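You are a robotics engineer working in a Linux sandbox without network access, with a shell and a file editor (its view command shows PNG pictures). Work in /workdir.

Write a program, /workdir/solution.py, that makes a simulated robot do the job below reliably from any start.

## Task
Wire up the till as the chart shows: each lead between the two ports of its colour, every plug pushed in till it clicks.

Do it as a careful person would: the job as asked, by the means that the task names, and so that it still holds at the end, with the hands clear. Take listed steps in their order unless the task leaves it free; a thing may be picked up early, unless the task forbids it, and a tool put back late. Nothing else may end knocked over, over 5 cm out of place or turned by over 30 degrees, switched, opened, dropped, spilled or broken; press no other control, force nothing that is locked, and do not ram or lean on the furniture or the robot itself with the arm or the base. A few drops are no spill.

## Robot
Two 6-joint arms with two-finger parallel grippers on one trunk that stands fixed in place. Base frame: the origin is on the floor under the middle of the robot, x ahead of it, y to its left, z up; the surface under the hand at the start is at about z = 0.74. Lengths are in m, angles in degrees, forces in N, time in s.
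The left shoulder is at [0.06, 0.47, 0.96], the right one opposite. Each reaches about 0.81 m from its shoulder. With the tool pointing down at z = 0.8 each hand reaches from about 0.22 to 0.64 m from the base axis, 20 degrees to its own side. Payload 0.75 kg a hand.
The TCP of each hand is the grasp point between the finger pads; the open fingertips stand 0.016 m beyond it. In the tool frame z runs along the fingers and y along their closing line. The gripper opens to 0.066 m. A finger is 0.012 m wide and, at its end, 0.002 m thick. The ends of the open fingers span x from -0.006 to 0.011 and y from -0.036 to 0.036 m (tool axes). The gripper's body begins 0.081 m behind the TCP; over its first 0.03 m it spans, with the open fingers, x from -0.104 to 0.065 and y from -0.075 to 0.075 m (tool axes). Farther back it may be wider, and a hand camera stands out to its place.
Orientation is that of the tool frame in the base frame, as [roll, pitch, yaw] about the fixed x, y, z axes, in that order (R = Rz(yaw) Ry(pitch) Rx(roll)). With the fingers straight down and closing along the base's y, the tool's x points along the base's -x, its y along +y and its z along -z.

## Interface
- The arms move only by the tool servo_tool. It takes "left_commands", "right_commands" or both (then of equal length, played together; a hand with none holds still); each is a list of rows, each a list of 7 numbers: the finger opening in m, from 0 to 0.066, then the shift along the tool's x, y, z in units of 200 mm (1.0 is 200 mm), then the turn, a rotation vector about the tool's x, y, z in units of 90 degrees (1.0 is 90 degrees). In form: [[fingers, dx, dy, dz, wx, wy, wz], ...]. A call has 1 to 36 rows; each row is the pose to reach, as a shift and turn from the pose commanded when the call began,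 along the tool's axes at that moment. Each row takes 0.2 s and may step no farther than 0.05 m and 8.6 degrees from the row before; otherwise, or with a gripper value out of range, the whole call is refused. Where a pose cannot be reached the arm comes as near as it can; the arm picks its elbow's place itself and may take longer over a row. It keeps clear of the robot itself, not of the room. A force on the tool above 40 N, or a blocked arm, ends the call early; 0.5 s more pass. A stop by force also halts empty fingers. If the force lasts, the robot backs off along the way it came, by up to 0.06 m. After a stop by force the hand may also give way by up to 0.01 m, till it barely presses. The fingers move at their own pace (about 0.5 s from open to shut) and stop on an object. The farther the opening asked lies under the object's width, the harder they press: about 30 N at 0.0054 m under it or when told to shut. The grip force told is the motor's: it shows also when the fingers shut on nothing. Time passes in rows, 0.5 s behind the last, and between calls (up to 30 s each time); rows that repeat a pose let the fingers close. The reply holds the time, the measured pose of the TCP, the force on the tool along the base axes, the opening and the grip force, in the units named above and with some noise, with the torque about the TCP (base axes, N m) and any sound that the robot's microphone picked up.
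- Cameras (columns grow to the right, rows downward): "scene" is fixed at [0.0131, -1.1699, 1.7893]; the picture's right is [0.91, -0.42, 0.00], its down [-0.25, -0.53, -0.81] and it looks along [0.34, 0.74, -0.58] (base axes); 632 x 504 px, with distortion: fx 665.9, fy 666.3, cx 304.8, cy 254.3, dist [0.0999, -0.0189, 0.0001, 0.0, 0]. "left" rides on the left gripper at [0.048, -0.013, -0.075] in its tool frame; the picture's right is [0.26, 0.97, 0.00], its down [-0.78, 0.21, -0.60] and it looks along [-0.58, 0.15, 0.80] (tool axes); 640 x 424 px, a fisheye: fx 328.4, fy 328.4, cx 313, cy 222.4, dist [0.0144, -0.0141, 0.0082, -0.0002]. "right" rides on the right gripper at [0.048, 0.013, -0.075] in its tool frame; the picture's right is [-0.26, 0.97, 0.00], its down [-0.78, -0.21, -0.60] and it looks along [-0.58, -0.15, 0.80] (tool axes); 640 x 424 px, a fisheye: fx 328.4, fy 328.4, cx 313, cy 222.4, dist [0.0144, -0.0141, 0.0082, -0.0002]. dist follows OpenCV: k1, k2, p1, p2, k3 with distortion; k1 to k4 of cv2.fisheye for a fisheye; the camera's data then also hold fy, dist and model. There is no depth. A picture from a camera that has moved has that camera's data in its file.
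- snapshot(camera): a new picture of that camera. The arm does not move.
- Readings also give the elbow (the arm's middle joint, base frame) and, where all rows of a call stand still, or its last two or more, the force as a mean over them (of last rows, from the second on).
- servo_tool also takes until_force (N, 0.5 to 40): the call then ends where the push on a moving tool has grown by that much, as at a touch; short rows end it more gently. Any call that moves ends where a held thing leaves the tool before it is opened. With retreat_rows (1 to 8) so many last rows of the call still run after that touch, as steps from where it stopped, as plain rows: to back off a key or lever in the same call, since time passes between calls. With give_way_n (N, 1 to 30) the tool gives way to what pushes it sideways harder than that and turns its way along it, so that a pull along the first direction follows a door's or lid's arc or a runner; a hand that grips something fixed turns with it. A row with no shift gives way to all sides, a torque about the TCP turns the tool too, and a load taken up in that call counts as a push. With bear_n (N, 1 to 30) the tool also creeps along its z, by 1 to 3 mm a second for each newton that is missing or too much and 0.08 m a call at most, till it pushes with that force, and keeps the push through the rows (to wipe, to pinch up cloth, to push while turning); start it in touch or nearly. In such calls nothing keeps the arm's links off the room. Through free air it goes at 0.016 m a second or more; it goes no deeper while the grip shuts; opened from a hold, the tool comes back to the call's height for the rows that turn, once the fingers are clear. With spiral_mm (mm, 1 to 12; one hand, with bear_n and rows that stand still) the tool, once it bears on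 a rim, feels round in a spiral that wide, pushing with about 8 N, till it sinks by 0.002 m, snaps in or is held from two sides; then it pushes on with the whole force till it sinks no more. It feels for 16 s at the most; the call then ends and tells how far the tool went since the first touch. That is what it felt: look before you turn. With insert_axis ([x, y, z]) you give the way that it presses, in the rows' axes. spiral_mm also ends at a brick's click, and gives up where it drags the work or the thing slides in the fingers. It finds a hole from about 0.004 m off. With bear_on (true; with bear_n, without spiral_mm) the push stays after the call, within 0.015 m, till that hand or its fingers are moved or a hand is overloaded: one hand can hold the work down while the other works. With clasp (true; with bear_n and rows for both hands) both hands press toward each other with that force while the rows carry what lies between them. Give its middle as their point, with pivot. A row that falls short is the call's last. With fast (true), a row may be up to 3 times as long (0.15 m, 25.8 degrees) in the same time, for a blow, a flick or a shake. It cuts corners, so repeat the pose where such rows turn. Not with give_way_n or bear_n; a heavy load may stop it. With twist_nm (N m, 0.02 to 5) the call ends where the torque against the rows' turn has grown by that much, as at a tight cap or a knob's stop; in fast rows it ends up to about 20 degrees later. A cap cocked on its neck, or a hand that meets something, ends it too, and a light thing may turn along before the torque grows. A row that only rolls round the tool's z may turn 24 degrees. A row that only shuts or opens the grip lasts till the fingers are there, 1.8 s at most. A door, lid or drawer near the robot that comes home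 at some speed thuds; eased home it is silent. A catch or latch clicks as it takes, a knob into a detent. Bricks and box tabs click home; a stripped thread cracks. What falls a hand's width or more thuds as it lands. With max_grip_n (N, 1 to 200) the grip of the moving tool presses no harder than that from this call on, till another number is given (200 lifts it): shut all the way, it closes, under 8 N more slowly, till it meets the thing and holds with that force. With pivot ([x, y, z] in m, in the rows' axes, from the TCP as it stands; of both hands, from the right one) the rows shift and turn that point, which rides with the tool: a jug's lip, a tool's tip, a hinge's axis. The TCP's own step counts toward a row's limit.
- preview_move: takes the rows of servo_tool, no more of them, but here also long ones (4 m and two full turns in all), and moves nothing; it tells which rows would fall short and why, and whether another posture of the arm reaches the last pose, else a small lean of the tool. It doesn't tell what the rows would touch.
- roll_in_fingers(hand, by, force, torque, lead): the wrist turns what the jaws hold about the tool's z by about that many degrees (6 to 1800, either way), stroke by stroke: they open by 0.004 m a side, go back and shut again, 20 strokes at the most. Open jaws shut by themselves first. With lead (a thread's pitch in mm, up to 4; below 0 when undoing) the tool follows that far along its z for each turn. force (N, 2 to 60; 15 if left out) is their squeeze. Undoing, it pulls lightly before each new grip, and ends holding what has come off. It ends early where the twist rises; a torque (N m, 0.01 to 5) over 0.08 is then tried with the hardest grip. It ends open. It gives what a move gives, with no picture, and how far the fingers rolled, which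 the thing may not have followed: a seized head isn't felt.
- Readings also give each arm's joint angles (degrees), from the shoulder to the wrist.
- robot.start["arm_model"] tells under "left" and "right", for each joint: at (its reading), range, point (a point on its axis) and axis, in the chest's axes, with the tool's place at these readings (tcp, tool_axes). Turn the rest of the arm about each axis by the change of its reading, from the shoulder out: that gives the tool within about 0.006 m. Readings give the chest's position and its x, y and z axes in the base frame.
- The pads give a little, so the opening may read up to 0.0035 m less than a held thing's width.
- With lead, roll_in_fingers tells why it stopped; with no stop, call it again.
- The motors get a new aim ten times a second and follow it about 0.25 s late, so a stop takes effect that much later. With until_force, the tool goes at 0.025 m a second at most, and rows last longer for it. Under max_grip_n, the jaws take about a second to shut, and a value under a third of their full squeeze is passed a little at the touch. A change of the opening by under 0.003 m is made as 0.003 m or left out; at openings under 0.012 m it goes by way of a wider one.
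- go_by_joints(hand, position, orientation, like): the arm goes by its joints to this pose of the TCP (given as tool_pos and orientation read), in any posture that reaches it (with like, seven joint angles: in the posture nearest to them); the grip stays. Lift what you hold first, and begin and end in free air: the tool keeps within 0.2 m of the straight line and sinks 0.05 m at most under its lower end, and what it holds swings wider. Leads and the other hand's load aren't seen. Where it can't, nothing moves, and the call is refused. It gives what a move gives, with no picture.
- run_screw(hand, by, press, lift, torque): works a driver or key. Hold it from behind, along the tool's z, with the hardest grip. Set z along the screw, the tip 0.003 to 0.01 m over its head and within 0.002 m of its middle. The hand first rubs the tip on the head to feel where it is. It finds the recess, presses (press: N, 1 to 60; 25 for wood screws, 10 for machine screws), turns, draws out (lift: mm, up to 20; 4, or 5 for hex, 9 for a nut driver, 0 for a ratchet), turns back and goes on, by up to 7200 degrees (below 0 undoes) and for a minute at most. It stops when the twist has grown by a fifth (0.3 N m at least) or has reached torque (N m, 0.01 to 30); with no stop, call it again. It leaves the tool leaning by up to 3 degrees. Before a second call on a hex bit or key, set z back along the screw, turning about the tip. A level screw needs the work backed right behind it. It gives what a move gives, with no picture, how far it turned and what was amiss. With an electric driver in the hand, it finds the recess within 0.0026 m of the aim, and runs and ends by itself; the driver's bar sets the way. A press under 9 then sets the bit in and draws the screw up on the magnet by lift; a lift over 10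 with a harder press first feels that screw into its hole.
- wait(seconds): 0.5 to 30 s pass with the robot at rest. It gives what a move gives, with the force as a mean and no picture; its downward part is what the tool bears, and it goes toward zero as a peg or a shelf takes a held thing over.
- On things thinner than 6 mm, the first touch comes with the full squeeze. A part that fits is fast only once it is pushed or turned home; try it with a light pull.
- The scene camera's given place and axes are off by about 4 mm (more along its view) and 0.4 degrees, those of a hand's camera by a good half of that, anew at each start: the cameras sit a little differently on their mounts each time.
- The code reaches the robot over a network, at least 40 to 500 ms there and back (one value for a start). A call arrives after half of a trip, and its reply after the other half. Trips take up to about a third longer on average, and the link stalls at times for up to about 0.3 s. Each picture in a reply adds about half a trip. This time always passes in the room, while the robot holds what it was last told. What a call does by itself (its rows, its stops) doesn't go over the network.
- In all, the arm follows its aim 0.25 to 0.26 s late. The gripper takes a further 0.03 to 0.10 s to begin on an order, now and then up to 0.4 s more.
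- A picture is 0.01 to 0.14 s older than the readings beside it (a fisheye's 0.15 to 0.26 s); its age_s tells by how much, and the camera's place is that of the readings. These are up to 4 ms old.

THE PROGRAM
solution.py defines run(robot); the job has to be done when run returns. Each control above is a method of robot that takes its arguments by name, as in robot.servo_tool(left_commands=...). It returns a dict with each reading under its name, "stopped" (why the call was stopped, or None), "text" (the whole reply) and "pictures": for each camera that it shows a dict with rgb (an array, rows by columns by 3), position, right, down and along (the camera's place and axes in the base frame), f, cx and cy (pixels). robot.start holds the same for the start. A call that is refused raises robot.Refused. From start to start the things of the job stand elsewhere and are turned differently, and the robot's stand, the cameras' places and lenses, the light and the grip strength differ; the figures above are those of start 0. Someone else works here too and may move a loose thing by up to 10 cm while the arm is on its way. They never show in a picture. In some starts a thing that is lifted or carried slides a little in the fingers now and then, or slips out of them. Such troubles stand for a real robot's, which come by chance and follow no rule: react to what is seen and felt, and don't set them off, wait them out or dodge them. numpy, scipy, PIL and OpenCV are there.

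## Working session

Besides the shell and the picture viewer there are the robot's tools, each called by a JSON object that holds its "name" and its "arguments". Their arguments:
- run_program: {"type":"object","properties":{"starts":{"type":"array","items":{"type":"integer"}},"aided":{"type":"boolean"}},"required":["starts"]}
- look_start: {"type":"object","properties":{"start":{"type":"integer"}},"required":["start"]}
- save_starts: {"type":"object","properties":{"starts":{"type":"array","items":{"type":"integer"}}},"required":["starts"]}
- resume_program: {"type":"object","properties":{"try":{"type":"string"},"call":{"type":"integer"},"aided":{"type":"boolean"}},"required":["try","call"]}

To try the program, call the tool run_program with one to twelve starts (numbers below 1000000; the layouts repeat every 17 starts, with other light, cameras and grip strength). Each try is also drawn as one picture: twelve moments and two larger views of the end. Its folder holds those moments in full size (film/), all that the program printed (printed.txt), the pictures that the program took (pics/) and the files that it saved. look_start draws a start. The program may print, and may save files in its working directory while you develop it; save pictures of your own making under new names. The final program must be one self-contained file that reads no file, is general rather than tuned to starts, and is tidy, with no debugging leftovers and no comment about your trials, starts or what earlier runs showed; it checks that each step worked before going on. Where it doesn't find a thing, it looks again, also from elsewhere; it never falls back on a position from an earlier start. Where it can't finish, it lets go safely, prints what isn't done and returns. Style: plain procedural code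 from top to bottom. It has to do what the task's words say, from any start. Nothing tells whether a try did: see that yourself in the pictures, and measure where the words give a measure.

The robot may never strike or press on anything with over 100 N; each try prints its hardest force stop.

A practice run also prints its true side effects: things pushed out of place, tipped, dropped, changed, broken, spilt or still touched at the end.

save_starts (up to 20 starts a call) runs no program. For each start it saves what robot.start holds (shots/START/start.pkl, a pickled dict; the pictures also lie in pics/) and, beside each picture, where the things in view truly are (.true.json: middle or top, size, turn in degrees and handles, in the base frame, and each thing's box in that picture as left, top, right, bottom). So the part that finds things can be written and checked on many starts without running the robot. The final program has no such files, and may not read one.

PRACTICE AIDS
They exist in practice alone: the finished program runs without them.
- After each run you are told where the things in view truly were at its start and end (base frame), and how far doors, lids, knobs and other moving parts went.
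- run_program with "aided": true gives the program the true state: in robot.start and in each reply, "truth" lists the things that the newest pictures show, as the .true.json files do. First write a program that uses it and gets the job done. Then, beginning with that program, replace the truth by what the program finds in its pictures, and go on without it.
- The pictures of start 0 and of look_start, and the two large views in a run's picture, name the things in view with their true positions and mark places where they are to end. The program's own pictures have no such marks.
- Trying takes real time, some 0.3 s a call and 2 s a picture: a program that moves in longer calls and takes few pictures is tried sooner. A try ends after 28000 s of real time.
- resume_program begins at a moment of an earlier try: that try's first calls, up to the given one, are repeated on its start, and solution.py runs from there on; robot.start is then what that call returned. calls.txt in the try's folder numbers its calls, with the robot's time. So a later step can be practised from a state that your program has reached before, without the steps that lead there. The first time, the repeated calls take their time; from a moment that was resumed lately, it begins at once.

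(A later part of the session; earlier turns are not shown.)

```bash
cd /workdir; wc -l src/*.py; cat dev/build.sh; cat src/a_head.py src/b_vision.py
```

```text
  236 src/a_head.py
  358 src/b_vision.py
  125 src/c_motion.py
  234 src/d_world.py
  269 src/e_plan.py
  457 src/f_act.py
   82 src/g_main.py
 1761 total
#!/bin/bash
# dev/build.sh experiment
cd /workdir; cat src/[a-h]_*.py dev/rec.py dev/trace.py dev/x.py dev/$1.py > solution.py; python -m py_compile solution.py && wc -l solution.py
"""Wire up the till: each of the four leads goes between the two ports of its colour."""
import itertools

import cv2
import numpy as np
from scipy import ndimage
from scipy.optimize import least_squares
from scipy.sparse.csgraph import dijkstra
from scipy.spatial.distance import cdist
from scipy.spatial.transform import Rotation

HANDS = ("left", "right")
COLOURS = ("yellow", "red", "blue", "green")
TABLE_Z = 0.74
PORT_Z = 0.7853
RAD = np.pi / 180

# A plug's frame lies in the middle of its body: x toward the tip, y across its wide side.
BODY = {"yellow": (0.015, 0.0085, 0.0065), "red": (0.015, 0.0065, 0.0065),
        "blue": (0.015, 0.0085, 0.0065), "green": (0.015, 0.0105, 0.0065)}
TIP = {"yellow": 0.013, "red": 0.010, "blue": 0.009, "green": 0.009}
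ROUNDING = 0.0023
BOOT = (0.010, 0.0046, 0.003)  # length, radius at the body, radius at the cord
BY_BOOT = -0.022  # where along a plug the fingers take it by its boot
BY_CORD = -0.045  # and by its cord, to leave its body free for the other hand
PEEK = 0.045  # the opening at which the camera sees well between the fingers
CORD_WIDTHS = (0.0008, 0.011)  # between what openings the fingers hold a cord
CORD_END = np.array([-0.035, 0, 0])  # where the cord begins to bend behind a plug

# A port's frame lies in the middle of its coloured plate: x into the device, z up.
PLATE = (0.01485, 0.01085, 0.0036)  # half width, half height, corner radius
HOLE = {"yellow": (0.0073, 0.0054, 0.0002), "red": (0.0038, 0.0039, 0.0037),
        "blue": (0.0073, 0.0037, 0.0002), "green": (0.0084, 0.0038, 0.0002)}

# The devices from left to right, as on the chart. Ports: how far left of the middle of the face they lie.
# Boxes: from and to behind the face, half width, top. Push: how many newtons the device takes without sliding.
DEVICES = {"cash drawer": {"ports": {"yellow": -0.085}, "push": 16, "boxes": [(0, 0.285, 0.125, 0.83)]},
           "printer": {"ports": {"yellow": 0.05, "red": 0.0, "blue": -0.05}, "push": 8.5,
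                       "boxes": [(0, 0.18, 0.08, 0.825), (0.032, 0.15, 0.066, 0.865)]},
           "till": {"ports": {"blue": 0.07, "red": 0.0, "green": -0.07}, "push": 16,
                    "boxes": [(0, 0.2, 0.12, 0.822), (0.115, 0.2, 0.12, 1.0)]},
           "scale": {"ports": {"green": 0.055}, "push": 12, "boxes": [(0, 0.2, 0.105, 0.836)]}}
DECK = (0.174, 0.838)  # front edge and top of the deck that carries the arms

WOOD = np.array([130.0, 104.0, 72.0])
HUE = {"yellow": (41, 66, 0.55), "red": (-18, 13, 0.42),  # from, to, least saturation
       "blue": (205, 240, 0.42), "green": (110, 165, 0.36)}
TINT = {"yellow": (0, 1, -1.2), "red": (1, -1.15, 0), "blue": (-0.5, -0.5, 1), "green": (-1, 1, 0)}

# By how much each joint reads beyond its aim after turning up, and after turning down.
LAG = np.array([[-0.14, -0.55, -0.42, -0.04, -0.05, -0.1], [0.14, 1.55, 0.4, 0.04, 0.22, 0.1]]) * RAD
STIFFNESS = np.array([170, 200, 370, 75, 160, 20])  # N m per radian
JOINT_RANGE = np.array([[-170, -100, 28, -110, 10, -168], [170, 67, 170, 110, 122, 168]])

PAD = np.array([0.003, 0.0, 0.012])  # the spot between the fingertips that holds a plug, in the tool's frame
FINGER_EDGE = np.array([[-0.031, 0.0076, -0.06], [0, 0, 0.016]])  # the far edge of a shut finger, as the camera sees it
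MARGIN = 5  # pixels beside a finger's edge that are not trusted
# Points on the outside of the gripper's rail, far block, camera and wrist, in the tool's frame.
GRIPPER = np.array([*itertools.product((-0.024, 0, 0.022), np.linspace(-0.075, 0.075, 11), (-0.08, -0.1)),
                    *itertools.product((-0.104, -0.08, -0.055), (-0.023, 0, 0.023), (-0.098, -0.138)),
                    *itertools.product((0.04, 0.065), (-0.025, 0, 0.025), (-0.068, -0.09)),
                    *itertools.product((-0.03, 0.03), (-0.03, 0.03), (-0.13, -0.17, -0.21))])
# The same for a finger, its y counted from its pad, beginning with the four corners of its tip.
FINGER = np.array([(x, y, 0.016 - t) for t in (0, 0.008, 0.016, 0.024, 0.033, 0.042, 0.052, 0.063, 0.075)
                   for y in (0, min(0.002 + 0.42 * t, 0.028))
                   for x in np.linspace(-min(0.002 + 0.42 * t, 0.029), min(0.008 + 0.35 * t, 0.029), 5 if y and t else 2)])
WIGGLE = np.tile([2.2, 5.5, -2.2, -5.5], 8) * RAD  # rolling the hand to and fro, row by row
WIDE_WIGGLE = np.tile([4.5, 9, 1.8, -4.5, -9, -1.8], 5) * RAD
FINE_WIGGLE = np.tile([1.0, 2.5, -1.0, -2.5], 8) * RAD
DETOURS = ((0, 0), (0, 0.025), (0.4, 0.025), (0, 0.06), (0.6, 0.06), (1, 0.11), (1, 0.17))  # share inward, metres up
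SIDE = {"left": 1, "right": -1}
ORDER = ("yellow", "green", "red", "blue")

# Where the left hand looks from (x, y, z, heading, tilt); the right hand's posts are their mirror images.
POSTS = [(0.28, 0.03, 0.96, 0, -10), (0.31, 0.02, 0.88, -10, 20), (0.33, -0.02, 0.93, 60, 0),
         (0.33, 0.28, 0.93, -60, 0), (0.31, 0.28, 0.88, 10, 20), (0.28, 0.25, 0.96, 0, -10),
         (0.3, 0.15, 0.9, 0, 25), (0.3, 0.36, 0.92, 20, 10), (0.26, 0.15, 0.93, 30, -20), (0.33, 0.14, 0.9, -30, 0)]
# Where the tip is aimed across a port, try after try.
AIM_OFFSETS = [(0, 0), (0, 0), (0, 0.0012), (0, -0.0012), (0.0012, 0), (-0.0012, 0), (0, 0.0022), (0, -0.0022)]

ARM = {}
FACES = {}  # each device's face, as a frame like that of a port
PORTS = [{"device": name, "colour": colour, "offset": offset, "wired": False, "lost": False, "tries": 0}
         for name, device in DEVICES.items() for colour, offset in device["ports"].items()]
LOOSE = {colour: [] for colour in COLOURS}  # the plugs on the table, the latest seen first
CELL = 0.002
GRID = np.stack(np.meshgrid(np.arange(0.1, 0.7, CELL), np.arange(-0.6, 0.6, CELL), TABLE_Z + 0.002, indexing="ij"), -1)[:, :, 0]
CORDS = np.zeros(GRID.shape[:2], int)  # for each cell of the table: 0, or the number of the colour lying there
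SNAGS = {colour: [] for colour in COLOURS}  # where a cord runs in under a device, and how much of it is free
MISSES = []  # grips that have failed, with the pose of the plug
RESTS = []  # where plugs have been laid down
HEARD = []


# ---------------------------------------------------------------- geometry

def rot_x(a):
    c, s = np.cos(a), np.sin(a)
    return np.array([[1, 0, 0], [0, c, -s], [0, s, c]])


def rot_y(a):
    c, s = np.cos(a), np.sin(a)
    return np.array([[c, 0, s], [0, 1, 0], [-s, 0, c]])


def rot_z(a):
    c, s = np.cos(a), np.sin(a)
    return np.array([[c, -s, 0], [s, c, 0], [0, 0, 1]])


def frame(place=(0, 0, 0), turn=np.eye(3)):
    pose = np.eye(4)
    pose[:3, :3], pose[:3, 3] = turn, place
    return pose


def twist_frame(twist):
    return frame(twist[:3], cv2.Rodrigues(np.array(twist[3:], float))[0])


def frame_twist(pose):
    return np.r_[pose[:3, 3], Rotation.from_matrix(pose[:3, :3]).as_rotvec()]


def inverse(pose):
    return frame(-pose[:3, 3] @ pose[:3, :3], pose[:3, :3].T)


def shifted(pose, shift):
    """The pose moved along the base axes."""
    return frame(pose[:3, 3] + shift, pose[:3, :3])


def apply(pose, points):
    return points @ pose[:3, :3].T + pose[:3, 3]


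def heading(pose):
    return np.arctan2(pose[1, 0], pose[0, 0])


def gap(a, b):
    return np.linalg.norm(a[:3, 3] - b[:3, 3])


def unit(v):
    return v / (np.linalg.norm(v, axis=-1, keepdims=True) + 1e-12)


# ---------------------------------------------------------------- the arms' kinematics

def read_pose(reply, hand):
    turn = Rotation.from_euler("xyz", reply[hand + "_orientation"], degrees=True)
    return frame(reply[hand + "_tool_pos"], turn.as_matrix())


def camera_pose(picture):
    u, _, v = np.linalg.svd(np.array([picture["right"], picture["down"], picture["along"]]).T)
    return frame(picture["position"], u @ v)


def set_up_arm(start, hand):
    model = start["arm_model"][hand]
    shoulder, elbow, wrist = np.array(model["point"])[[1, 3, 5]]
    upper = elbow - shoulder
    arm = ARM[hand] = {
        "sign": np.sign(model["axis"][0][2]),
        "shoulder": shoulder + start["chest position"],
        "upper": np.linalg.norm(upper),
        "fore": np.linalg.norm(wrist - elbow),
        "tool": np.linalg.norm(model["tcp"] - wrist),
        "crank": np.arctan2(np.hypot(*upper[:2]), upper[2]) - model["at"][1] * RAD,
        "errors": np.zeros(17),
        "gain": wood_gain(start["pictures"][hand]["rgb"]),
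        "opening": 0.066,
        "width": 0.066,
        "load": None,
        "aim": read_pose(start, hand),
        "way": np.ones(6)}
    arm["mount"] = inverse(arm["aim"]) @ camera_pose(start["pictures"][hand])
    arm["joints"] = joints_for(hand, arm["aim"])


def pose_for(hand, q):
    arm = ARM[hand]
    s, turn = arm["sign"], rot_z(arm["sign"] * q[0])
    place = arm["shoulder"] + (turn @ rot_y(q[1] + arm["crank"]))[:, 2] * arm["upper"]
    turn = turn @ rot_y(q[1] + q[2])
    place = place + turn[:, 2] * arm["fore"]
    turn = turn @ rot_z(s * q[3]) @ rot_y(q[4]) @ rot_z(s * q[5])
    return frame(place + turn[:, 2] * arm["tool"], turn)


def joints_for(hand, pose):
    """Joint angles with the elbow up; beyond its reach the arm is stretched toward the pose."""
    arm = ARM[hand]
    s, a, b = arm["sign"], arm["upper"], arm["fore"]
    wrist = pose[:3, 3] - pose[:3, 2] * arm["tool"] - arm["shoulder"]
    waist = np.arctan2(wrist[1], wrist[0])
    bend = np.arccos(np.clip((wrist @ wrist - a * a - b * b) / (2 * a * b), -1, 1))
    lean = np.arctan2(np.hypot(*wrist[:2]), wrist[2]) - np.arctan2(b * np.sin(bend), a + b * np.cos(bend))
    m = (rot_z(waist) @ rot_y(lean + bend)).T @ pose[:3, :3]
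    return np.array([s * waist, lean - arm["crank"], bend + arm["crank"], s * np.arctan2(m[1, 2], m[0, 2]),
                     np.arccos(np.clip(m[2, 2], -1, 1)), s * np.arctan2(m[2, 1], -m[2, 0])])


def base_error(hand, errors):
    shoulder = frame(ARM[hand]["shoulder"])
    return shoulder @ twist_frame(np.r_[errors[12:], 0]) @ inverse(shoulder)


def true_tool(hand, q=None, errors=None):
    """Where the tool really is at these readings. The errors: 6 joint offsets, 6 of the camera's mount, 5 of the base."""
    q = ARM[hand]["joints"] if q is None else q
    errors = ARM[hand]["errors"] if errors is None else errors
    return base_error(hand, errors) @ pose_for(hand, q + errors[:6])


def true_camera(hand, q, errors=None):
    errors = ARM[hand]["errors"] if errors is None else errors
    return true_tool(hand, q, errors) @ ARM[hand]["mount"] @ twist_frame(errors[6:12])


def jacobian(hand, point):
    """How a point in the tool's frame moves with each joint."""
    q = ARM[hand]["joints"]
    return np.array([apply(true_tool(hand, q + d), point) - apply(true_tool(hand), point) for d in np.eye(6) * 1e-5]).T / 1e-5


def readings_for(hand, pose):
    """What the joints read when the tool really is at this pose."""
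    errors = ARM[hand]["errors"]
    return joints_for(hand, inverse(base_error(hand, errors)) @ pose) - errors[:6]


# ---------------------------------------------------------------- pictures

def wood_gain(rgb):
    """Gains for red, green and blue that give the table top its usual colour."""
    hue, sat, value = cv2.split(cv2.cvtColor(np.float32(rgb) / 255, cv2.COLOR_RGB2HSV))
    wood = np.float32(rgb[(hue > 22) & (hue < 44) & (sat > 0.18) & (sat < 0.62) & (value > 0.25) & (value < 0.95)])
    return WOOD / WOOD[1] / np.median(wood / wood[:, 1:2], axis=0) if len(wood) > 2000 else np.ones(3)


def fisheye(lens, angle):
    k, a2 = lens["dist"], angle * angle
    return 1 + a2 * (k[0] + a2 * (k[1] + a2 * (k[2] + a2 * k[3])))


def to_rays(lens, pixels):
    flat = (pixels - [lens["cx"], lens["cy"]]) / [lens["f"], lens["fy"]]
    angle = radius = np.linalg.norm(flat, axis=-1, keepdims=True)
    for _ in range(4):
        angle = radius / fisheye(lens, angle)
    return np.concatenate([unit(flat) * np.sin(angle), np.cos(angle)], axis=-1)


def to_pixels(lens, points):
    angle = np.arccos(np.clip(unit(points)[..., 2:], -1, 1))
    return unit(points[..., :2]) * angle * fisheye(lens, angle) * [lens["f"], lens["fy"]] + [lens["cx"], lens["cy"]]


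def sample(image, pixels, outside=0.0):
    return ndimage.map_coordinates(np.float32(image), [pixels[..., 1], pixels[..., 0]], order=1, cval=outside)


def outline(image, mask, colour):
    """Points on the rim of a colour's patches, to a fraction of a pixel, with their outward directions."""
    rows, cols = np.nonzero(mask & ~ndimage.binary_erosion(mask, border_value=1))
    down, right = np.gradient(cv2.GaussianBlur(np.float32(mask), (0, 0), 1.2))
    out = -np.c_[right[rows, cols], down[rows, cols]]
    keep = np.linalg.norm(out, axis=1) > 0.08
    points, out = np.c_[cols, rows][keep].astype(float), unit(out[keep])
    tint = cv2.GaussianBlur(image @ np.float32(TINT[colour]), (0, 0), 0.6)
    steps = np.linspace(-3, 3, 13)
    for _ in range(2):
        across = sample(tint, points[:, None] + steps[:, None] * out[:, None])
        low = across[:, -3:].mean(axis=1)
        rise = np.maximum(across[:, :3].mean(axis=1) - low, 1e-3)
        share = np.clip((across - low[:, None]) / rise[:, None], -0.1, 1.1)
        move = 0.5 * (share.sum(axis=1) - share[:, 0] / 2 - share[:, -1] / 2) - 3
        points = points + np.clip(move, -2, 2)[:, None] * out
    keep = (rise > 10) & (abs(move) < 0.7) & (points > 4).all(axis=1) & (points < np.array(mask.shape[::-1]) - 5).all(axis=1)
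    return points[keep], out[keep]


def make_view(hand, picture):
    arm = ARM[hand]
    lens = {key: picture[key] for key in ("f", "fy", "cx", "cy", "dist")}
    image = np.float32(picture["rgb"] * arm["gain"])
    hue, sat, value = cv2.split(cv2.cvtColor(cv2.GaussianBlur(image, (0, 0), 0.7) / 255, cv2.COLOR_RGB2HSV))
    view = {"hand": hand, "lens": lens, "mask": {}, "edges": {}, "sat": sat, "value": value,
            "wood": (hue > 20) & (hue < 46) & (sat > 0.28) & (value > 0.12),
            "joints": joints_for(hand, camera_pose(picture) @ inverse(arm["mount"]))}
    for colour, (first, last, least) in HUE.items():
        strength = sat * value * (((hue - first) % 360 < last - first) & (sat > least))
        mask = strength > np.maximum(0.07, 0.4 * cv2.dilate(strength, np.ones((11, 11))))
        points, out = outline(image, mask, colour)
        rays = to_rays(lens, points)
        view["mask"][colour] = mask
        view["edges"][colour] = rays, unit(to_rays(lens, points + out) - rays)
    coloured = np.any(list(view["mask"].values()), axis=0)
    view["covered"] = {colour: ndimage.binary_dilation(coloured & ~mask, iterations=2) & ~mask for colour, mask in view["mask"].items()}
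    view["camera"] = true_camera(hand, view["joints"])
    return view


# ---------------------------------------------------------------- fitting plugs and ports to outlines
< truncated lines 322-345 >
...(count - 1)
    points = eye + depth[:, None] * rays
    out = slope(lambda p: plug_distance(colour, p), points)
    out = unit(out - rays * np.sum(out * rays, axis=1, keepdims=True))
    on_plug = points[:, 0] > 0.002 - BODY[colour][0] - BOOT[0]
    return np.where(on_plug, miss.min(axis=1) + 0.0008 * depth, 1.0), points, out


def plate_distance(colour, points):
    return np.maximum(box_distance(points, PLATE[:2], PLATE[2]), -box_distance(points, HOLE[colour][:2], HOLE[colour][2]))


def plate_rim(colour, eye, rays):
    depth = -eye[0] / np.maximum(rays[:, 0], 1e-3)
    points = eye + depth[:, None] * rays
    flat = np.c_[np.zeros(len(rays)), slope(lambda p: plate_distance(colour, p), points[:, 1:])]
    out = unit(np.cross(np.cross([1, 0, 0], flat), rays))
    lean = np.sum(out * flat, axis=1)
    return plate_distance(colour, points[:, 1:]) * abs(lean) - 0.0009 * depth, points, out * np.sign(lean)[:, None]


def fit(view, colour, rim, guess, spread, gates=(6, 4, 3, 2, 1.5, 1.5), start=None):
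    """Moves a pose till its shape lies on the colour's outline. The spread tells how far (m) and by how
    many degrees it may be off the guess, along its own axes. Gives the pose and the length of rim matched (m)."""
    rays, outs = view["edges"][colour]
    pose = guess if start is None else start
    toward = apply(inverse(view["camera"]), pose[:3, 3])
    near = (np.linalg.norm(np.cross(rays, toward), axis=1) < 0.036) & (rays @ toward > 0)
    rays, outs = rays[near], outs[near]
    pixel = np.linalg.norm(toward) / view["lens"]["f"]
    firmness = 1 / (np.array(spread) * [1, 1, 1, RAD, RAD, RAD]) ** 2
    if len(rays) < 12:
        return pose, 0.0
    for gate in gates:
        camera = inverse(pose) @ view["camera"]
        miss, points, out = rim(colour, camera[:3, 3], rays @ camera[:3, :3].T)
        agrees = np.sum(out * (outs @ camera[:3, :3].T), axis=1) > 0.7
        weight = agrees * np.clip(1 - (miss / pixel / gate) ** 2, 0, 1) ** 2
        rows = np.c_[out, np.cross(points, out)]
        weighted = rows.T * weight / (0.8 * pixel) ** 2
        off = frame_twist(inverse(guess) @ pose)
        pose = pose @ twist_frame(np.linalg.solve(weighted @ rows + np.diag(firmness), weighted @ miss - firmness * off))
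    return pose, np.sum(weight > 0.2) * pixel


def plug_points(colour):
    """Points whose hulls make up a plug's body and its boot."""
    corners = np.array(np.meshgrid([-1, 1], [-1, 1], [-1, 1])).reshape(3, -1).T
    body = (corners[:, None] * (np.array(BODY[colour]) - 0.002 * (1 - np.eye(3)))).reshape(-1, 3)
    ring = np.array([[0, np.cos(a), np.sin(a)] for a in np.arange(8) * np.pi / 4])
    back = np.array([-BODY[colour][0], 0, 0])
    return body, np.vstack([back + ring * BOOT[1], back - [BOOT[0], 0, 0] + ring * BOOT[2]])


def lying_plug(colour, x, y, yaw, on_side):
    return frame([x, y, TABLE_Z + BODY[colour][1 if on_side else 2]], rot_z(yaw) @ rot_x(on_side * np.pi / 2))


def draw_hull(shape, pixels):
    canvas = np.zeros(shape, np.uint8)
    cv2.fillConvexPoly(canvas, cv2.convexHull(np.int32(np.round(pixels * 8))), 1, shift=3)
    return canvas


def match_plug(view, colour, spot, free):
    """The likeliest poses of a plug lying near a spot on the table, by matching its silhouette to the free mask."""
    eye, step = view["camera"][:3, 3], 0.001
    along = unit(spot - eye)
    right = unit(np.cross(along, view["camera"][:3, 1]))
    axes = np.array([right, np.cross(along, right)])
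    grid = (np.stack(np.meshgrid(np.arange(101), np.arange(101)), axis=-1) - 50) * step
    patch = sample(np.maximum(free, 0.4 * view["covered"][colour]), to_pixels(view["lens"], apply(inverse(view["camera"]), spot + grid @ axes)))
    found = []
    for on_side in (False, True)[:1 + (colour != "red")]:
        for yaw in np.arange(0, 360, 12) * RAD:
            pose = lying_plug(colour, *spot[:2], yaw, on_side)
            ways = [apply(pose, part) - eye for part in plug_points(colour)]
            body, boot = [draw_hull((71, 71), (w * ((spot - eye) @ along / (w @ along))[:, None]) @ axes.T / step + 35) for w in ways]
            whole = body | boot
            pattern = np.float32(whole) + 1.5 * (whole - body) - 0.8 * (cv2.dilate(whole, np.ones((7, 7))) - whole)
            _, score, _, best = cv2.minMaxLoc(cv2.matchTemplate(patch, np.float32(pattern), cv2.TM_CCORR))
            way = spot + (np.array(best) - 15) * step @ axes - eye
            place = eye + way * (spot[2] - eye[2]) / way[2]
            found.append((score / pattern.clip(0).sum(), on_side, lying_plug(colour, *place[:2], yaw, on_side)))
    return sorted(found, key=lambda f: -f[0])


def plug_look(view, colour, pose):
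    """How well a plug at this pose explains the picture: the share of its body and of its boot in its colour,
    and its silhouette. What another lead covers is left out of the count, up to a part."""
    mask, covered = view["mask"][colour], view["covered"][colour]
    local = inverse(view["camera"]) @ pose
    body, boot = [draw_hull(mask.shape, to_pixels(view["lens"], apply(local, part))) > 0 for part in plug_points(colour)]
    shares = [mask[part].sum() / max((part & ~covered).sum(), 0.6 * part.sum(), 1) for part in (body, boot & ~body)]
    return shares[0], shares[1] if (boot & ~body).any() else 1.0, body | boot


def find_plugs(view, colour, rough=False):
    """The plugs of a colour that lie on the table, each as a dict with its pose. Rough: the camera's pose is still in doubt."""
    bridged = cv2.morphologyEx(np.uint8(view["mask"][colour]), cv2.MORPH_CLOSE, cv2.getStructuringElement(cv2.MORPH_ELLIPSE, (21, 21)))
    free = view["mask"][colour] | (bridged > 0) & view["covered"][colour]
    eye, turn = view["camera"][:3, 3], view["camera"][:3, :3]
    thickness = cv2.distanceTransform(np.uint8(free), cv2.DIST_L2, 5)
    rows, cols = np.nonzero((thickness > 2.5) & (thickness >= cv2.dilate(thickness, np.ones((7, 7)))))
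    rays = to_rays(view["lens"], np.c_[cols, rows].astype(float)) @ turn.T
    depth = (TABLE_Z + 0.0065 - eye[2]) / np.minimum(rays[:, 2], -1e-3)
    spots, radius = eye + rays * depth[:, None], thickness[rows, cols] * depth / view["lens"]["f"]
    likely = (radius > 0.0042) & (radius < 0.017) & (depth < 0.5) & (rays[:, 2] < -0.3) & (spots[:, 0] < 0.72)
    spread = (0.02, 0.02, 0.02, 4, 4, 20) if rough else (0.01, 0.01, 0.002, 4, 3, 20)
    plugs, tried = [], []
    for i in sorted(np.nonzero(likely)[0], key=lambda i: -radius[i]):
        if not free[rows[i], cols[i]] or any(np.linalg.norm(spots[i] - t) < 0.012 for t in tried):
            continue
        tried.append(spots[i])
        matches, fits = match_plug(view, colour, spots[i], free), []
        for score, on_side, guess in matches:
            if score < max(0.5, matches[0][0] - 0.12) or len(fits) == 4:
                break
            if any(on_side == f["on_side"] and guess[:3, 0] @ f["pose"][:3, 0] > 0.8 for f in fits):
                continue
            order = [0, 2, 1, 3, 5, 4] if on_side else range(6)
            pose, rim = fit(view, colour, plug_rim, guess, np.array(spread)[order])
            body, boot, shape = plug_look(view, colour, pose)
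            shown = 1 - min(0.35, (view["covered"][colour] & shape).sum() / max(shape.sum(), 1))
            off = abs(pose[2, 3] - guess[2, 3]) / spread[2]
            fits.append({"colour": colour, "pose": pose, "on_side": on_side, "rim": rim, "filled": body, "shown": shown, "shape": shape,
                         "merit": rim / 0.11 + body + 0.5 * boot - 0.02 * off ** 2 - 0.04 * on_side})
        best = max(fits, key=lambda f: f["merit"], default=None)
        if best and min(best["rim"] / 0.045, best["filled"] / 0.7, free[best["shape"]].mean() / 0.6) > best["shown"]:
            shape = best.pop("shape")
            free &= ~shape
            around = ndimage.binary_dilation(shape, iterations=6) & ~ndimage.binary_dilation(shape, iterations=2)
            if (view["wood"] | view["covered"][colour])[around].mean() > 0.35:
                plugs.append(best)
    return plugs


def find_ports(view, colour, rough=False):
    """The poses of the empty ports of a colour that are wholly in sight."""
    eye, turn = view["camera"][:3, 3], view["camera"][:3, :3]
    labels, _ = ndimage.label(view["mask"][colour])
    ports = []
    for label, box in enumerate(ndimage.find_objects(labels), 1):
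        patch = labels[box] == label
        if not 80 < patch.sum() < 12000:
            continue
        pixels = np.argwhere(patch)[:, ::-1] + [box[1].start, box[0].start]
        hull = cv2.convexHull(np.int32(pixels))
        area = cv2.contourArea(hull) + cv2.arcLength(hull, True) / 2
        ray = turn @ to_rays(view["lens"], pixels.mean(axis=0))
        if patch.sum() < 0.5 * area or ray[0] < 0.2:
            continue
        fits = []
        for yaw in (0, -25 * RAD, 25 * RAD):
            facing = max(ray @ rot_z(yaw)[:, 0], 0.1)
            place = eye + ray * view["lens"]["f"] * np.sqrt(4 * PLATE[0] * PLATE[1] * facing / area)
            if abs(place[2] - PORT_Z) > 0.06 or not 0.3 < place[0] < 0.75:
                continue
            if not rough:
                place = eye + ray * (PORT_Z - eye[2]) / ray[2] if ray[2] < -0.25 else place
            spread = (0.03, 0.03, 0.03, 4, 4, 15) if rough else (0.02, 0.02, 0.002, 0.3, 0.3, 15)
            pose, rim = fit(view, colour, plate_rim, frame(place, rot_z(yaw)), spread, (8, 5, 3, 2, 1.5, 1.5))
            whole = (cv2.arcLength(hull, True) + 2 * np.sqrt(np.pi * max(area - patch.sum(), 0))) * gap(pose, view["camera"]) / view["lens"]["f"]
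            fits.append((rim / whole, pose))
        share, pose = max(fits, key=lambda f: f[0], default=(0, None))
        if share > 0.55 and abs(pose[2, 3] - PORT_Z) < (0.04 if rough else 0.008) and plate_look(view, colour, pose):
            ports.append(pose)
    return ports


def plate_look(view, colour, pose):
    """Whether the picture shows this colour all over the plate, faintly at most in its hole, and not around it."""
    grid = np.array(np.meshgrid(np.linspace(-0.018, 0.018, 25), np.linspace(-0.014, 0.014, 21))).reshape(2, -1).T
    pixels = to_pixels(view["lens"], apply(inverse(view["camera"]) @ pose, np.c_[np.zeros(len(grid)), grid]))
    seen = sample(view["mask"][colour], pixels)
    strength = seen * sample(view["sat"] * view["value"], pixels)
    distance, hole = plate_distance(colour, grid), box_distance(grid, HOLE[colour][:2], HOLE[colour][2]) < -0.0015
    plate, around = distance < -0.0015, (distance > 0.0015) & ~hole
    return seen[plate].mean() > 0.88 and strength[hole].mean() < 0.65 * strength[plate].mean() and seen[around].mean() < 0.25


# ---------------------------------------------------------------- calibration

def group_sightings(views, rough):
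    """Gathers what the views show into landmarks: (height, [(view, place in its camera's frame), ...])."""
    marks = []
    for view in views:
        view["camera"] = true_camera(view["hand"], view["joints"])
        for colour in COLOURS:
            sights = [("port", PORT_Z, pose) for pose in find_ports(view, colour, rough)]
            sights += [("plug", TABLE_Z + BODY[colour][1 if p["on_side"] else 2], p["pose"])
                       for p in find_plugs(view, colour, rough) if p["filled"] > 0.88 and p["rim"] > 0.07]
            for kind, height, pose in sights:
                sight = (view, apply(inverse(view["camera"]), pose[:3, 3]))
                marks.append({"kind": (kind, colour), "height": height, "sights": [sight]})
    return marks


def mark_place(mark):
    return np.median([apply(true_camera(view["hand"], view["joints"]), local) for view, local in mark["sights"]], axis=0)


def merge_marks(marks, reach):
    """Joins sightings of one kind from different views, the nearest first."""
    marks = [dict(mark, place=mark_place(mark)) for mark in marks]
    while True:
        pairs = [(np.linalg.norm(a["place"] - b["place"]) / reach[a["kind"][0]], i, j)
                 for i, a in enumerate(marks) for j, b in enumerate(marks[:i])
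                 if a["kind"] == b["kind"] and not any(u is v for u, _ in a["sights"] for v, _ in b["sights"])]
        if not pairs or min(pairs)[0] > 1:
            return marks
        _, i, j = min(pairs)
        other = marks.pop(i)
        marks[j]["sights"] = marks[j]["sights"] + other["sights"]
        marks[j]["place"] = mark_place(marks[j])


def adjust(views, marks):
    """Finds the arms' errors that make all sightings of each landmark agree."""
    spread = np.r_[np.array([1, 0.7, 0.7, 3, 2, 3]) * RAD, [0.0012] * 3, [0.2 * RAD] * 3, [0.003] * 3, [0.4 * RAD] * 2]
    sights = [(k, next(i for i, v in enumerate(views) if v is view), local)
              for k, mark in enumerate(marks) for view, local in mark["sights"]]
    which, where, local = (np.array(column) for column in zip(*sights))
    heights = np.array([mark["height"] for mark in marks])
    sure = np.array([0.0005 if mark["kind"][0] == "port" else 0.001 for mark in marks])
    ranges = np.linalg.norm(local, axis=1, keepdims=True)
    ways = local / ranges

    def misfit(x):
        errors = dict(zip(HANDS, x.reshape(2, -1) * spread))
        cameras = np.array([true_camera(v["hand"], v["joints"], errors[v["hand"]]) for v in views])[where]
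        places = np.einsum("nij,nj->ni", cameras[:, :3, :3], local) + cameras[:, :3, 3]
        along = np.einsum("nij,nj->ni", cameras[:, :3, :3], ways)
        outer = along[:, :, None] * along[:, None, :]
        root = (np.eye(3) - outer) / (0.0003 + 0.0015 * ranges[..., None]) + outer / (0.15 * ranges[..., None] ** 2)
        info, pull = np.zeros((len(marks), 3, 3)), np.zeros((len(marks), 3))
        info[:, 2, 2], pull[:, 2] = 1 / sure ** 2, heights / sure ** 2
        np.add.at(info, which, root @ root)
        np.add.at(pull, which, np.einsum("nij,nj->ni", root @ root, places))
        best = np.linalg.solve(info, pull[..., None])[..., 0]
        return np.r_[np.einsum("nij,nj->ni", root, places - best[which]).ravel(), (best[:, 2] - heights) / sure, x]

    x = np.concatenate([ARM[hand]["errors"] / spread for hand in HANDS])
    for loss in ("soft_l1", "cauchy"):
        x = least_squares(misfit, x, loss=loss, f_scale=2.0, max_nfev=25).x
    for hand, errors in zip(HANDS, x.reshape(2, -1) * spread):
        ARM[hand]["errors"] = errors


def calibrate(views):
    """Works out the arms' errors from the plugs and ports in the views. Gives the landmarks."""
    sightings = group_sightings(views, True)
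    adjust(views, sightings)
    adjust(views, merge_marks(sightings, {"port": 0.05, "plug": 0.015}))
    adjust(views, merge_marks(sightings, {"port": 0.03, "plug": 0.012}))
    marks = merge_marks(group_sightings(views, False), {"port": 0.02, "plug": 0.008})
    adjust(views, marks)
    for view in views:
        view["camera"] = true_camera(view["hand"], view["joints"])
    return marks
```

```bash
cd /workdir; cat src/c_motion.py src/d_world.py
```

```text
# ---------------------------------------------------------------- moving

def tool_turn(yaw, tilt, lean=0.0):
    """The fingers point down and by the tilt toward the heading; the camera looks that way from behind them."""
    return rot_z(yaw) @ rot_x(lean) @ rot_y(np.pi - tilt)


def backed(pose, distance):
    return pose @ frame((0, 0, -distance))


def joint_room(q):
    """By how many degrees the joints stay within their working range; below zero they do not."""
    return min((q / RAD - JOINT_RANGE[0]).min(), (JOINT_RANGE[1] - q / RAD).min())


def between(a, b, step, turn):
    """Poses along the straight way from a to b, b included."""
    way = frame_twist(inverse(a) @ b)
    count = int(max(1, np.ceil(np.linalg.norm(way[:3]) / step), np.ceil(np.linalg.norm(way[3:]) / turn)))
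    return [a @ twist_frame(way * k / count) for k in range(1, count + 1)]


def swing(a, b):
    """Readings along the way on which every joint turns evenly."""
    count = int(np.ceil(abs((b - a) * [1.3, 1.3, 1, 0.8, 0.8, 0.7]).max() / (4 * RAD))) + 1
    return [a + (b - a) * k / count for k in range(1, count + 1)]


def listen(reply):
    HEARD.append(str(reply.get("heard", "")))
    return reply


def trailing(arm, q):
    """By how much the joints read beyond their aims at this posture; the shoulder's share grows with the reach."""
    reach = arm["upper"] * np.sin(q[1] + arm["crank"]) + arm["fore"] * np.sin(q[1] + q[2])
    return np.where(arm["way"] > 0, *LAG) * [1, reach / 0.43, 1, 1, 1, 1]


def send(robot, hand, aims, **options):
    """Gives the motors these aims one after the other, in as many rows and calls as that takes."""
    arm = ARM[hand]
    aims = [pose for a, b in zip([arm["aim"]] + aims, aims) for pose in between(a, b, 0.047, 8 * RAD)]
    for first in range(0, len(aims), 36):
        part = aims[first:first + 36]
        ways = [frame_twist(inverse(arm["aim"]) @ aim) for aim in part]
        rows = [[float(v) for v in (arm["opening"], *way[:3] / 0.2, *way[3:] / (np.pi / 2))] for way in ways]
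        reply = listen(robot.servo_tool(**{hand + "_commands": rows}, **options))
        arm["joints"], arm["width"] = joints_for(hand, read_pose(reply, hand)), reply[hand + "_gripper_width"]
        arm["force"] = np.array(reply.get(hand + "_mean force", reply[hand + "_ft_force"]))
        if "the measured one" in reply["text"]:
            arm["aim"] = read_pose(reply, hand)
        elif reply["stopped"] or "out of reach" in reply["text"]:
            arm["aim"] = pose_for(hand, arm["joints"] - trailing(arm, arm["joints"]))
        else:
            arm["aim"] = part[-1]
            continue
        raise RuntimeError(f"the {hand} arm was held up")


def follow(robot, hand, path):
    """Takes the joints through these readings. Each joint trails its aim by its friction, so the aim runs ahead."""
    arm = ARM[hand]
    aim, last, turned, aims = joints_for(hand, arm["aim"]), arm["joints"], arm["joints"], []
    for q in path:
        moves = abs(q - last) > 0.03 * RAD
        turned = np.where(moves & (np.sign(q - last) != arm["way"]), last, turned)
        arm["way"] = np.where(moves, np.sign(q - last), arm["way"])
        aim = np.where(moves, q - trailing(arm, q), aim)
        last = np.where(moves, q, last)
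        aims.append(pose_for(hand, aim))
    send(robot, hand, aims + aims[-1:] * 2)
    # A joint that has just slid some way tells where its aim really is.
    slid = (arm["joints"] - turned) * arm["way"] > 0.3 * RAD
    arm["aim"] = pose_for(hand, np.where(slid, arm["joints"] - trailing(arm, arm["joints"]), aim))


def go_straight(robot, hand, *poses, step=0.02):
    stops = [true_tool(hand), *poses]
    follow(robot, hand, [readings_for(hand, pose) for a, b in zip(stops, stops[1:]) for pose in between(a, b, step, 6 * RAD)])


def step_aim(robot, hand, step, rows=3):
    send(robot, hand, [pose_for(hand, joints_for(hand, ARM[hand]["aim"]) + step)] * rows)


def nudge(robot, hand, pose):
    """A small step: the aim moves by what is missing, and through most of the play of a joint that has to turn back."""
    arm = ARM[hand]
    step = readings_for(hand, pose) - arm["joints"]
    back = (step * arm["way"] < 0) & (abs(step) > np.array([0.08, 0.1, 0.12, 0.6, 0.4, 0.6]) * RAD)
    arm["way"] = np.where(back, -arm["way"], arm["way"])
    step_aim(robot, hand, step + 0.7 * back * arm["way"] * (LAG[1] - LAG[0]))


def ease_off(robot, hand):
    """Takes the push off the tool without moving it."""
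    arm = ARM[hand]
    send(robot, hand, [pose_for(hand, arm["joints"] - trailing(arm, arm["joints"]))] * 2)


def set_down(robot, hand, pose):
    """From just above this pose, lowers the tool to it or till it meets the table."""
    arm = ARM[hand]
    touching = min(arm["force"][2] + 4.5, 13)
    for _ in range(3):
        if gap(true_tool(hand), pose) > 0.012:
            raise RuntimeError(f"the {hand} fingers do not get down to the table")
        if arm["force"][2] > touching or abs(apply(inverse(pose), true_tool(hand)[:3, 3]) / [0.002, 0.0015, 0.001]).max() < 1:
            break
        nudge(robot, hand, pose)
    if arm["force"][2] > touching + 4:
        ease_off(robot, hand)


def set_fingers(robot, hand, opening):
    ARM[hand]["opening"] = opening
    send(robot, hand, [ARM[hand]["aim"]] * 5)


def look(robot, hand):
    return make_view(hand, listen(robot.snapshot(camera=hand))["pictures"][hand])


# ---------------------------------------------------------------- what stands where

def port_pose(port):
    return FACES[port["device"]] @ frame((0, port["offset"], 0))


def note_port(port, pose):
    FACES[port["device"]] = frame(pose[:3, 3], rot_z(heading(pose))) @ frame((0, -port["offset"], 0))


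def empty_ports(colour):
    return [port for port in PORTS if port["colour"] == colour and not port["wired"]]


def seated(port):
    """The pose of a plug that is home in this port."""
    return port_pose(port) @ frame((-BODY[port["colour"]][0], 0, 0))


def plug_box(colour, pose):
    length = BODY[colour][0] + (TIP[colour] + BOOT[0]) / 2
    return pose @ frame(((TIP[colour] - BOOT[0]) / 2, 0, 0)), (length, *BODY[colour][1:])


def device_boxes():
    return [(face @ frame(((front + back) / 2, 0, top - 0.2 - PORT_Z)), ((back - front) / 2, half, 0.2))
            for name, face in FACES.items() for front, back, half, top in DEVICES[name]["boxes"]]


def obstacles(loose=()):
    """The boxes to keep clear of: the deck, the devices, the plugs in them and these loose plugs."""
    boxes = [(frame((DECK[0] - 0.5, 0, DECK[1] - 0.02)), (0.5, 1.0, 0.02))] + device_boxes()
    boxes += [plug_box(port["colour"], seated(port)) for port in PORTS if port["wired"]]
    return boxes + [plug_box(plug["colour"], plug["pose"]) for plug in loose]


def clearance(points, boxes):
    into = np.array([inverse(pose) for pose, _ in boxes])
    local = points @ into[:, :3, :3].transpose(0, 2, 1) + into[:, None, :3, 3]
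    return box_distance(local, np.array([half for _, half in boxes])[:, None], 0).min()


def finger_points(opening, count=None):
    finger = FINGER[:count] + [0, opening / 2, 0]
    return np.vstack([finger, finger * [1, -1, 1]])


def hand_points(opening):
    return np.vstack([finger_points(opening), GRIPPER])


def other_hand(hand):
    return HANDS[1 - HANDS.index(hand)]


def arm_room(hand, points):
    """How far (m) these points stay off the other hand."""
    other = other_hand(hand)
    return cdist(points, apply(true_tool(other), hand_points(ARM[other]["width"]))).min() - 0.02


def hand_room(hand, pose, points, boxes):
    """How far (m) these points of the hand stay off the boxes. The robot keeps a distance from its deck, by its readings."""
    read = pose_for(hand, readings_for(hand, pose))
    return min(clearance(apply(pose, points), boxes), clearance(apply(read, points), boxes[:1]) - 0.009)


def spare_cord(colour, pose):
    """How much farther (m) a plug at this pose may go from where its cord is held fast; below zero it draws the cord tight."""
    tethers = SNAGS[colour] + [(port_pose(port)[:3, 3], 0.33) for port in PORTS if port["colour"] == colour and port["wired"]]
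    return min([1.0] + [free - np.linalg.norm(apply(pose, CORD_END) - spot) for spot, free in tethers])


def cords_at(points):
    cells = np.round((points[..., :2] - GRID[0, 0, :2]) / CELL).astype(int).clip(0, np.array(CORDS.shape) - 1)
    return CORDS[cells[..., 0], cells[..., 1]]


def on_open_table(view, plug):
    """False for what only seems to lie on the table: a spot inside a device, or one behind a plug that is home."""
    eye, place = view["camera"][:3, 3], plug["pose"][:3, 3]
    homes = [seated(port)[:3, 3] for port in PORTS if port["wired"] and port["colour"] == plug["colour"]]
    return (clearance(place[None], obstacles()[:1] + device_boxes()) > 0
            and all(np.linalg.norm(np.cross(home - eye, unit(place - eye))) > 0.012 for home in homes))


def is_gone(view, plug):
    """Whether a near view shows bare table where the plug was."""
    shape = plug_look(view, plug["colour"], plug["pose"])[2]
    bare = view["wood"] & ~view["mask"][plug["colour"]]
    return gap(plug["pose"], view["camera"]) < 0.31 and shape.sum() > 50 and bare[shape].mean() > 0.8


def track_ports(view):
    """Moves a device whose empty port shows away from its place, and notes a port that has lost its plug."""
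    for colour in COLOURS:
        for pose in find_ports(view, colour):
            port = min((port for port in PORTS if port["colour"] == colour), key=lambda port: gap(port_pose(port), pose))
            off, far = gap(port_pose(port), pose), gap(pose, view["camera"])
            if far < 0.3 and off < (0.025 if port["wired"] else 0.12):
                port["wired"] = False
                if off > 0.03 or port["lost"]:
                    note_port(port, pose)
                    port["lost"] = far > 0.26


def take_in(view):
    """Brings the devices, the loose plugs and the map of the cords up to date. Gives the plugs that the view shows."""
    track_ports(view)
    shown, bodies = [], np.zeros((len(COLOURS), *view["wood"].shape), bool)
    for colour, body in zip(COLOURS, bodies):
        seen = [plug for plug in find_plugs(view, colour) if on_open_table(view, plug)]
        seen.sort(key=lambda plug: -plug["merit"])
        known = [plug for plug in LOOSE[colour] if not is_gone(view, plug)]
        LOOSE[colour] = []
        for plug in [plug for plug in seen if gap(plug["pose"], view["camera"]) < 0.31] + known + seen:
            apart = all(gap(plug["pose"], other["pose"]) > 0.013 for other in LOOSE[colour])
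            if apart and len(LOOSE[colour]) < len(empty_ports(colour)):
                LOOSE[colour].append(plug)
                body |= ndimage.binary_dilation(plug_look(view, colour, plug["pose"])[2], iterations=4)
        shown += seen
    local = apply(inverse(view["camera"]), GRID)
    pixels, near = to_pixels(view["lens"], local), np.linalg.norm(local, axis=-1) < 0.31
    CORDS[near & (sample(view["wood"] | bodies.any(axis=0), pixels) > 0.5)] = 0
    for number, (colour, body) in enumerate(zip(COLOURS, bodies), 1):
        CORDS[near & (sample(view["mask"][colour] & ~body, pixels) > 0.5)] = number
    return shown


def place_devices(marks, views):
    """Sets each device's face from the ports among the landmarks that lie as on the chart. False if one cannot be placed."""
    spots = {}
    for colour in COLOURS:
        found = sorted((mark for mark in marks if mark["kind"] == ("port", colour)), key=lambda mark: -len(mark["sights"]))
        found = [mark_place(mark) for mark in found]
        spots[colour] = found[:1] + [place for place in found if np.linalg.norm(place - found[0]) > 0.04][:1]
    for name in ("printer", "till"):
        offsets, fits = DEVICES[name]["ports"], []
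        for left, right in itertools.combinations(offsets, 2):
            for a, b in itertools.product(spots[left], spots[right]):
                yaw = np.arctan2(b[0] - a[0], a[1] - b[1])
                if abs(np.linalg.norm(a - b) - offsets[left] + offsets[right]) < 0.008 and abs(yaw) < 0.6:
                    middle = (a + b - (offsets[left] + offsets[right]) * rot_z(yaw)[:, 1]) / 2
                    fits.append((offsets[left] - offsets[right], frame([*middle[:2], PORT_Z], rot_z(yaw))))
        if not fits:
            return False
        FACES[name] = max(fits, key=lambda f: f[0])[1]
    for name, colour, neighbour in (("cash drawer", "yellow", "printer"), ("scale", "green", "till")):
        taken = apply(FACES[neighbour], np.array([0, DEVICES[neighbour]["ports"][colour], 0]))
        spot = next((place for place in spots[colour] if np.linalg.norm(place - taken) > 0.04), None)
        if spot is None:
            return False
        poses = [(gap(pose, view["camera"]), pose) for view in views for pose in find_ports(view, colour)
                 if np.linalg.norm(pose[:3, 3] - spot) < 0.03]
        yaw = np.average([heading(pose) for _, pose in poses], weights=[far ** -4 for far, _ in poses]) if poses else 0.0
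        FACES[name] = frame([*spot[:2], PORT_Z], rot_z(yaw)) @ frame((0, -DEVICES[name]["ports"][colour], 0))
    return True


def find_snags(views):
    """Notes where the loop of a cord runs in under a device, as it may be caught there."""
    for (name, face), colour in itertools.product(FACES.items(), COLOURS):
        half = DEVICES[name]["boxes"][0][2]
        foot = apply(face, np.array([(x, y, TABLE_Z + 0.002 - PORT_Z) for x in (-0.004, -0.007) for y in np.arange(-half, half, 0.002)]))
        hits = np.zeros(len(foot), int)
        for view in views:
            local = apply(inverse(view["camera"]), foot)
            hits += (sample(view["mask"][colour], to_pixels(view["lens"], local)) > 0.5) & (np.linalg.norm(local, axis=1) < 0.5)
        if hits.sum() > 5 and LOOSE[colour]:
            spot = foot[hits > 0].mean(axis=0)
            free = min(np.linalg.norm(apply(plug["pose"], CORD_END) - spot) for plug in LOOSE[colour])
            SNAGS[colour] = [max(SNAGS[colour] + [(spot, free)], key=lambda snag: snag[1])]


# ---------------------------------------------------------------- routes

def post(hand, x, y, z, yaw, tilt):
    """A pose given for the left hand in metres and degrees, mirrored for the right one."""
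    return frame((x, y * SIDE[hand], z), tool_turn(yaw * SIDE[hand] * RAD, tilt * RAD))


def route_margin(hand, path):
    """How far (m) the gripper stays off things along these readings."""
    points, boxes = hand_points(max(ARM[hand]["opening"], ARM[hand]["width"])), obstacles()
    points = np.vstack([points, PAD + [[-0.028, 0, 0.012], [0.025, 0, 0]]]) if ARM[hand]["opening"] == 0 else points
    poses = [true_tool(hand, q) for q in path]
    return min(min(hand_room(hand, pose, points, boxes), arm_room(hand, apply(pose, points)),
                   apply(pose, points)[:, 2].min() - TABLE_Z - 0.02) for pose in poses)


def route_strain(hand, path):
    load = ARM[hand]["load"]
    return max(0, *(-spare_cord(load["colour"], true_tool(hand, q) @ load["pose"]) for q in path)) if load else 0.0


def travel(robot, hand, goal):
    """Goes through free air by the lowest route that keeps clear of things and does not draw a held lead tight."""
    first, last = ARM[hand]["joints"], readings_for(hand, goal)
    enough = min(0.025, route_margin(hand, [first, last])) - 0.003
    allowed = route_strain(hand, [first, last]) + 0.005
    routes = []
    for turns, (inward, up) in itertools.product(([first, last], [(first + last) / 2]), DETOURS):
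        vias = [true_tool(hand, q) for q in turns if up]
        vias = [shifted(via, (inward * (0.31 - via[0, 3]), 0, np.clip(0.82 + up - via[2, 3], 0, up))) for via in vias]
        stops = [first] + [readings_for(hand, via) for via in vias] + [last]
        path = [q for a, b in zip(stops, stops[1:]) for q in swing(a, b)]
        margin, cramp = route_margin(hand, path), max(0, *(-3 - joint_room(q) for q in stops[1:]))
        routes.append((max(0, enough - margin) + 0.3 * max(0, route_strain(hand, path) - allowed) + 0.002 * cramp, margin, path))
        if routes[-1][0] == 0:
            break
    routes = [route for route in routes if route[1] >= min(0, enough)]
    if not routes:
        raise RuntimeError(f"the {hand} arm has no free route")
    follow(robot, hand, min(routes, key=lambda route: route[0])[2])


def draw_back(robot, hand, distance):
    """Lifts the hand along its fingers, or as near to that as the joints and the things around allow."""
    here, points, boxes, ways = true_tool(hand), hand_points(ARM[hand]["width"]), obstacles(), []
    for ahead, share in itertools.product((0, 0.4, -0.4), (1, 0.7, 0.35, 0)):
        goal = shifted(backed(here, share * distance), (ahead * distance, 0, (1 - share) * distance))
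        room = min(hand_room(hand, pose, points, boxes) for pose in between(here, goal, 0.015, 1))
        ways.append((min(room, 0.002) + 0.002 * min(joint_room(readings_for(hand, goal)) + 2, 0), goal))
    go_straight(robot, hand, max(ways, key=lambda way: way[0])[1])


def take_turn(robot, hand):
    """Parks the other arm, so that this one has the table to itself."""
    other = other_hand(hand)
    parked = post(other, 0.28, 0.46, 1.0, 0, 0)
    if gap(true_tool(other), parked) > 0.05:
        travel(robot, other, parked)
```

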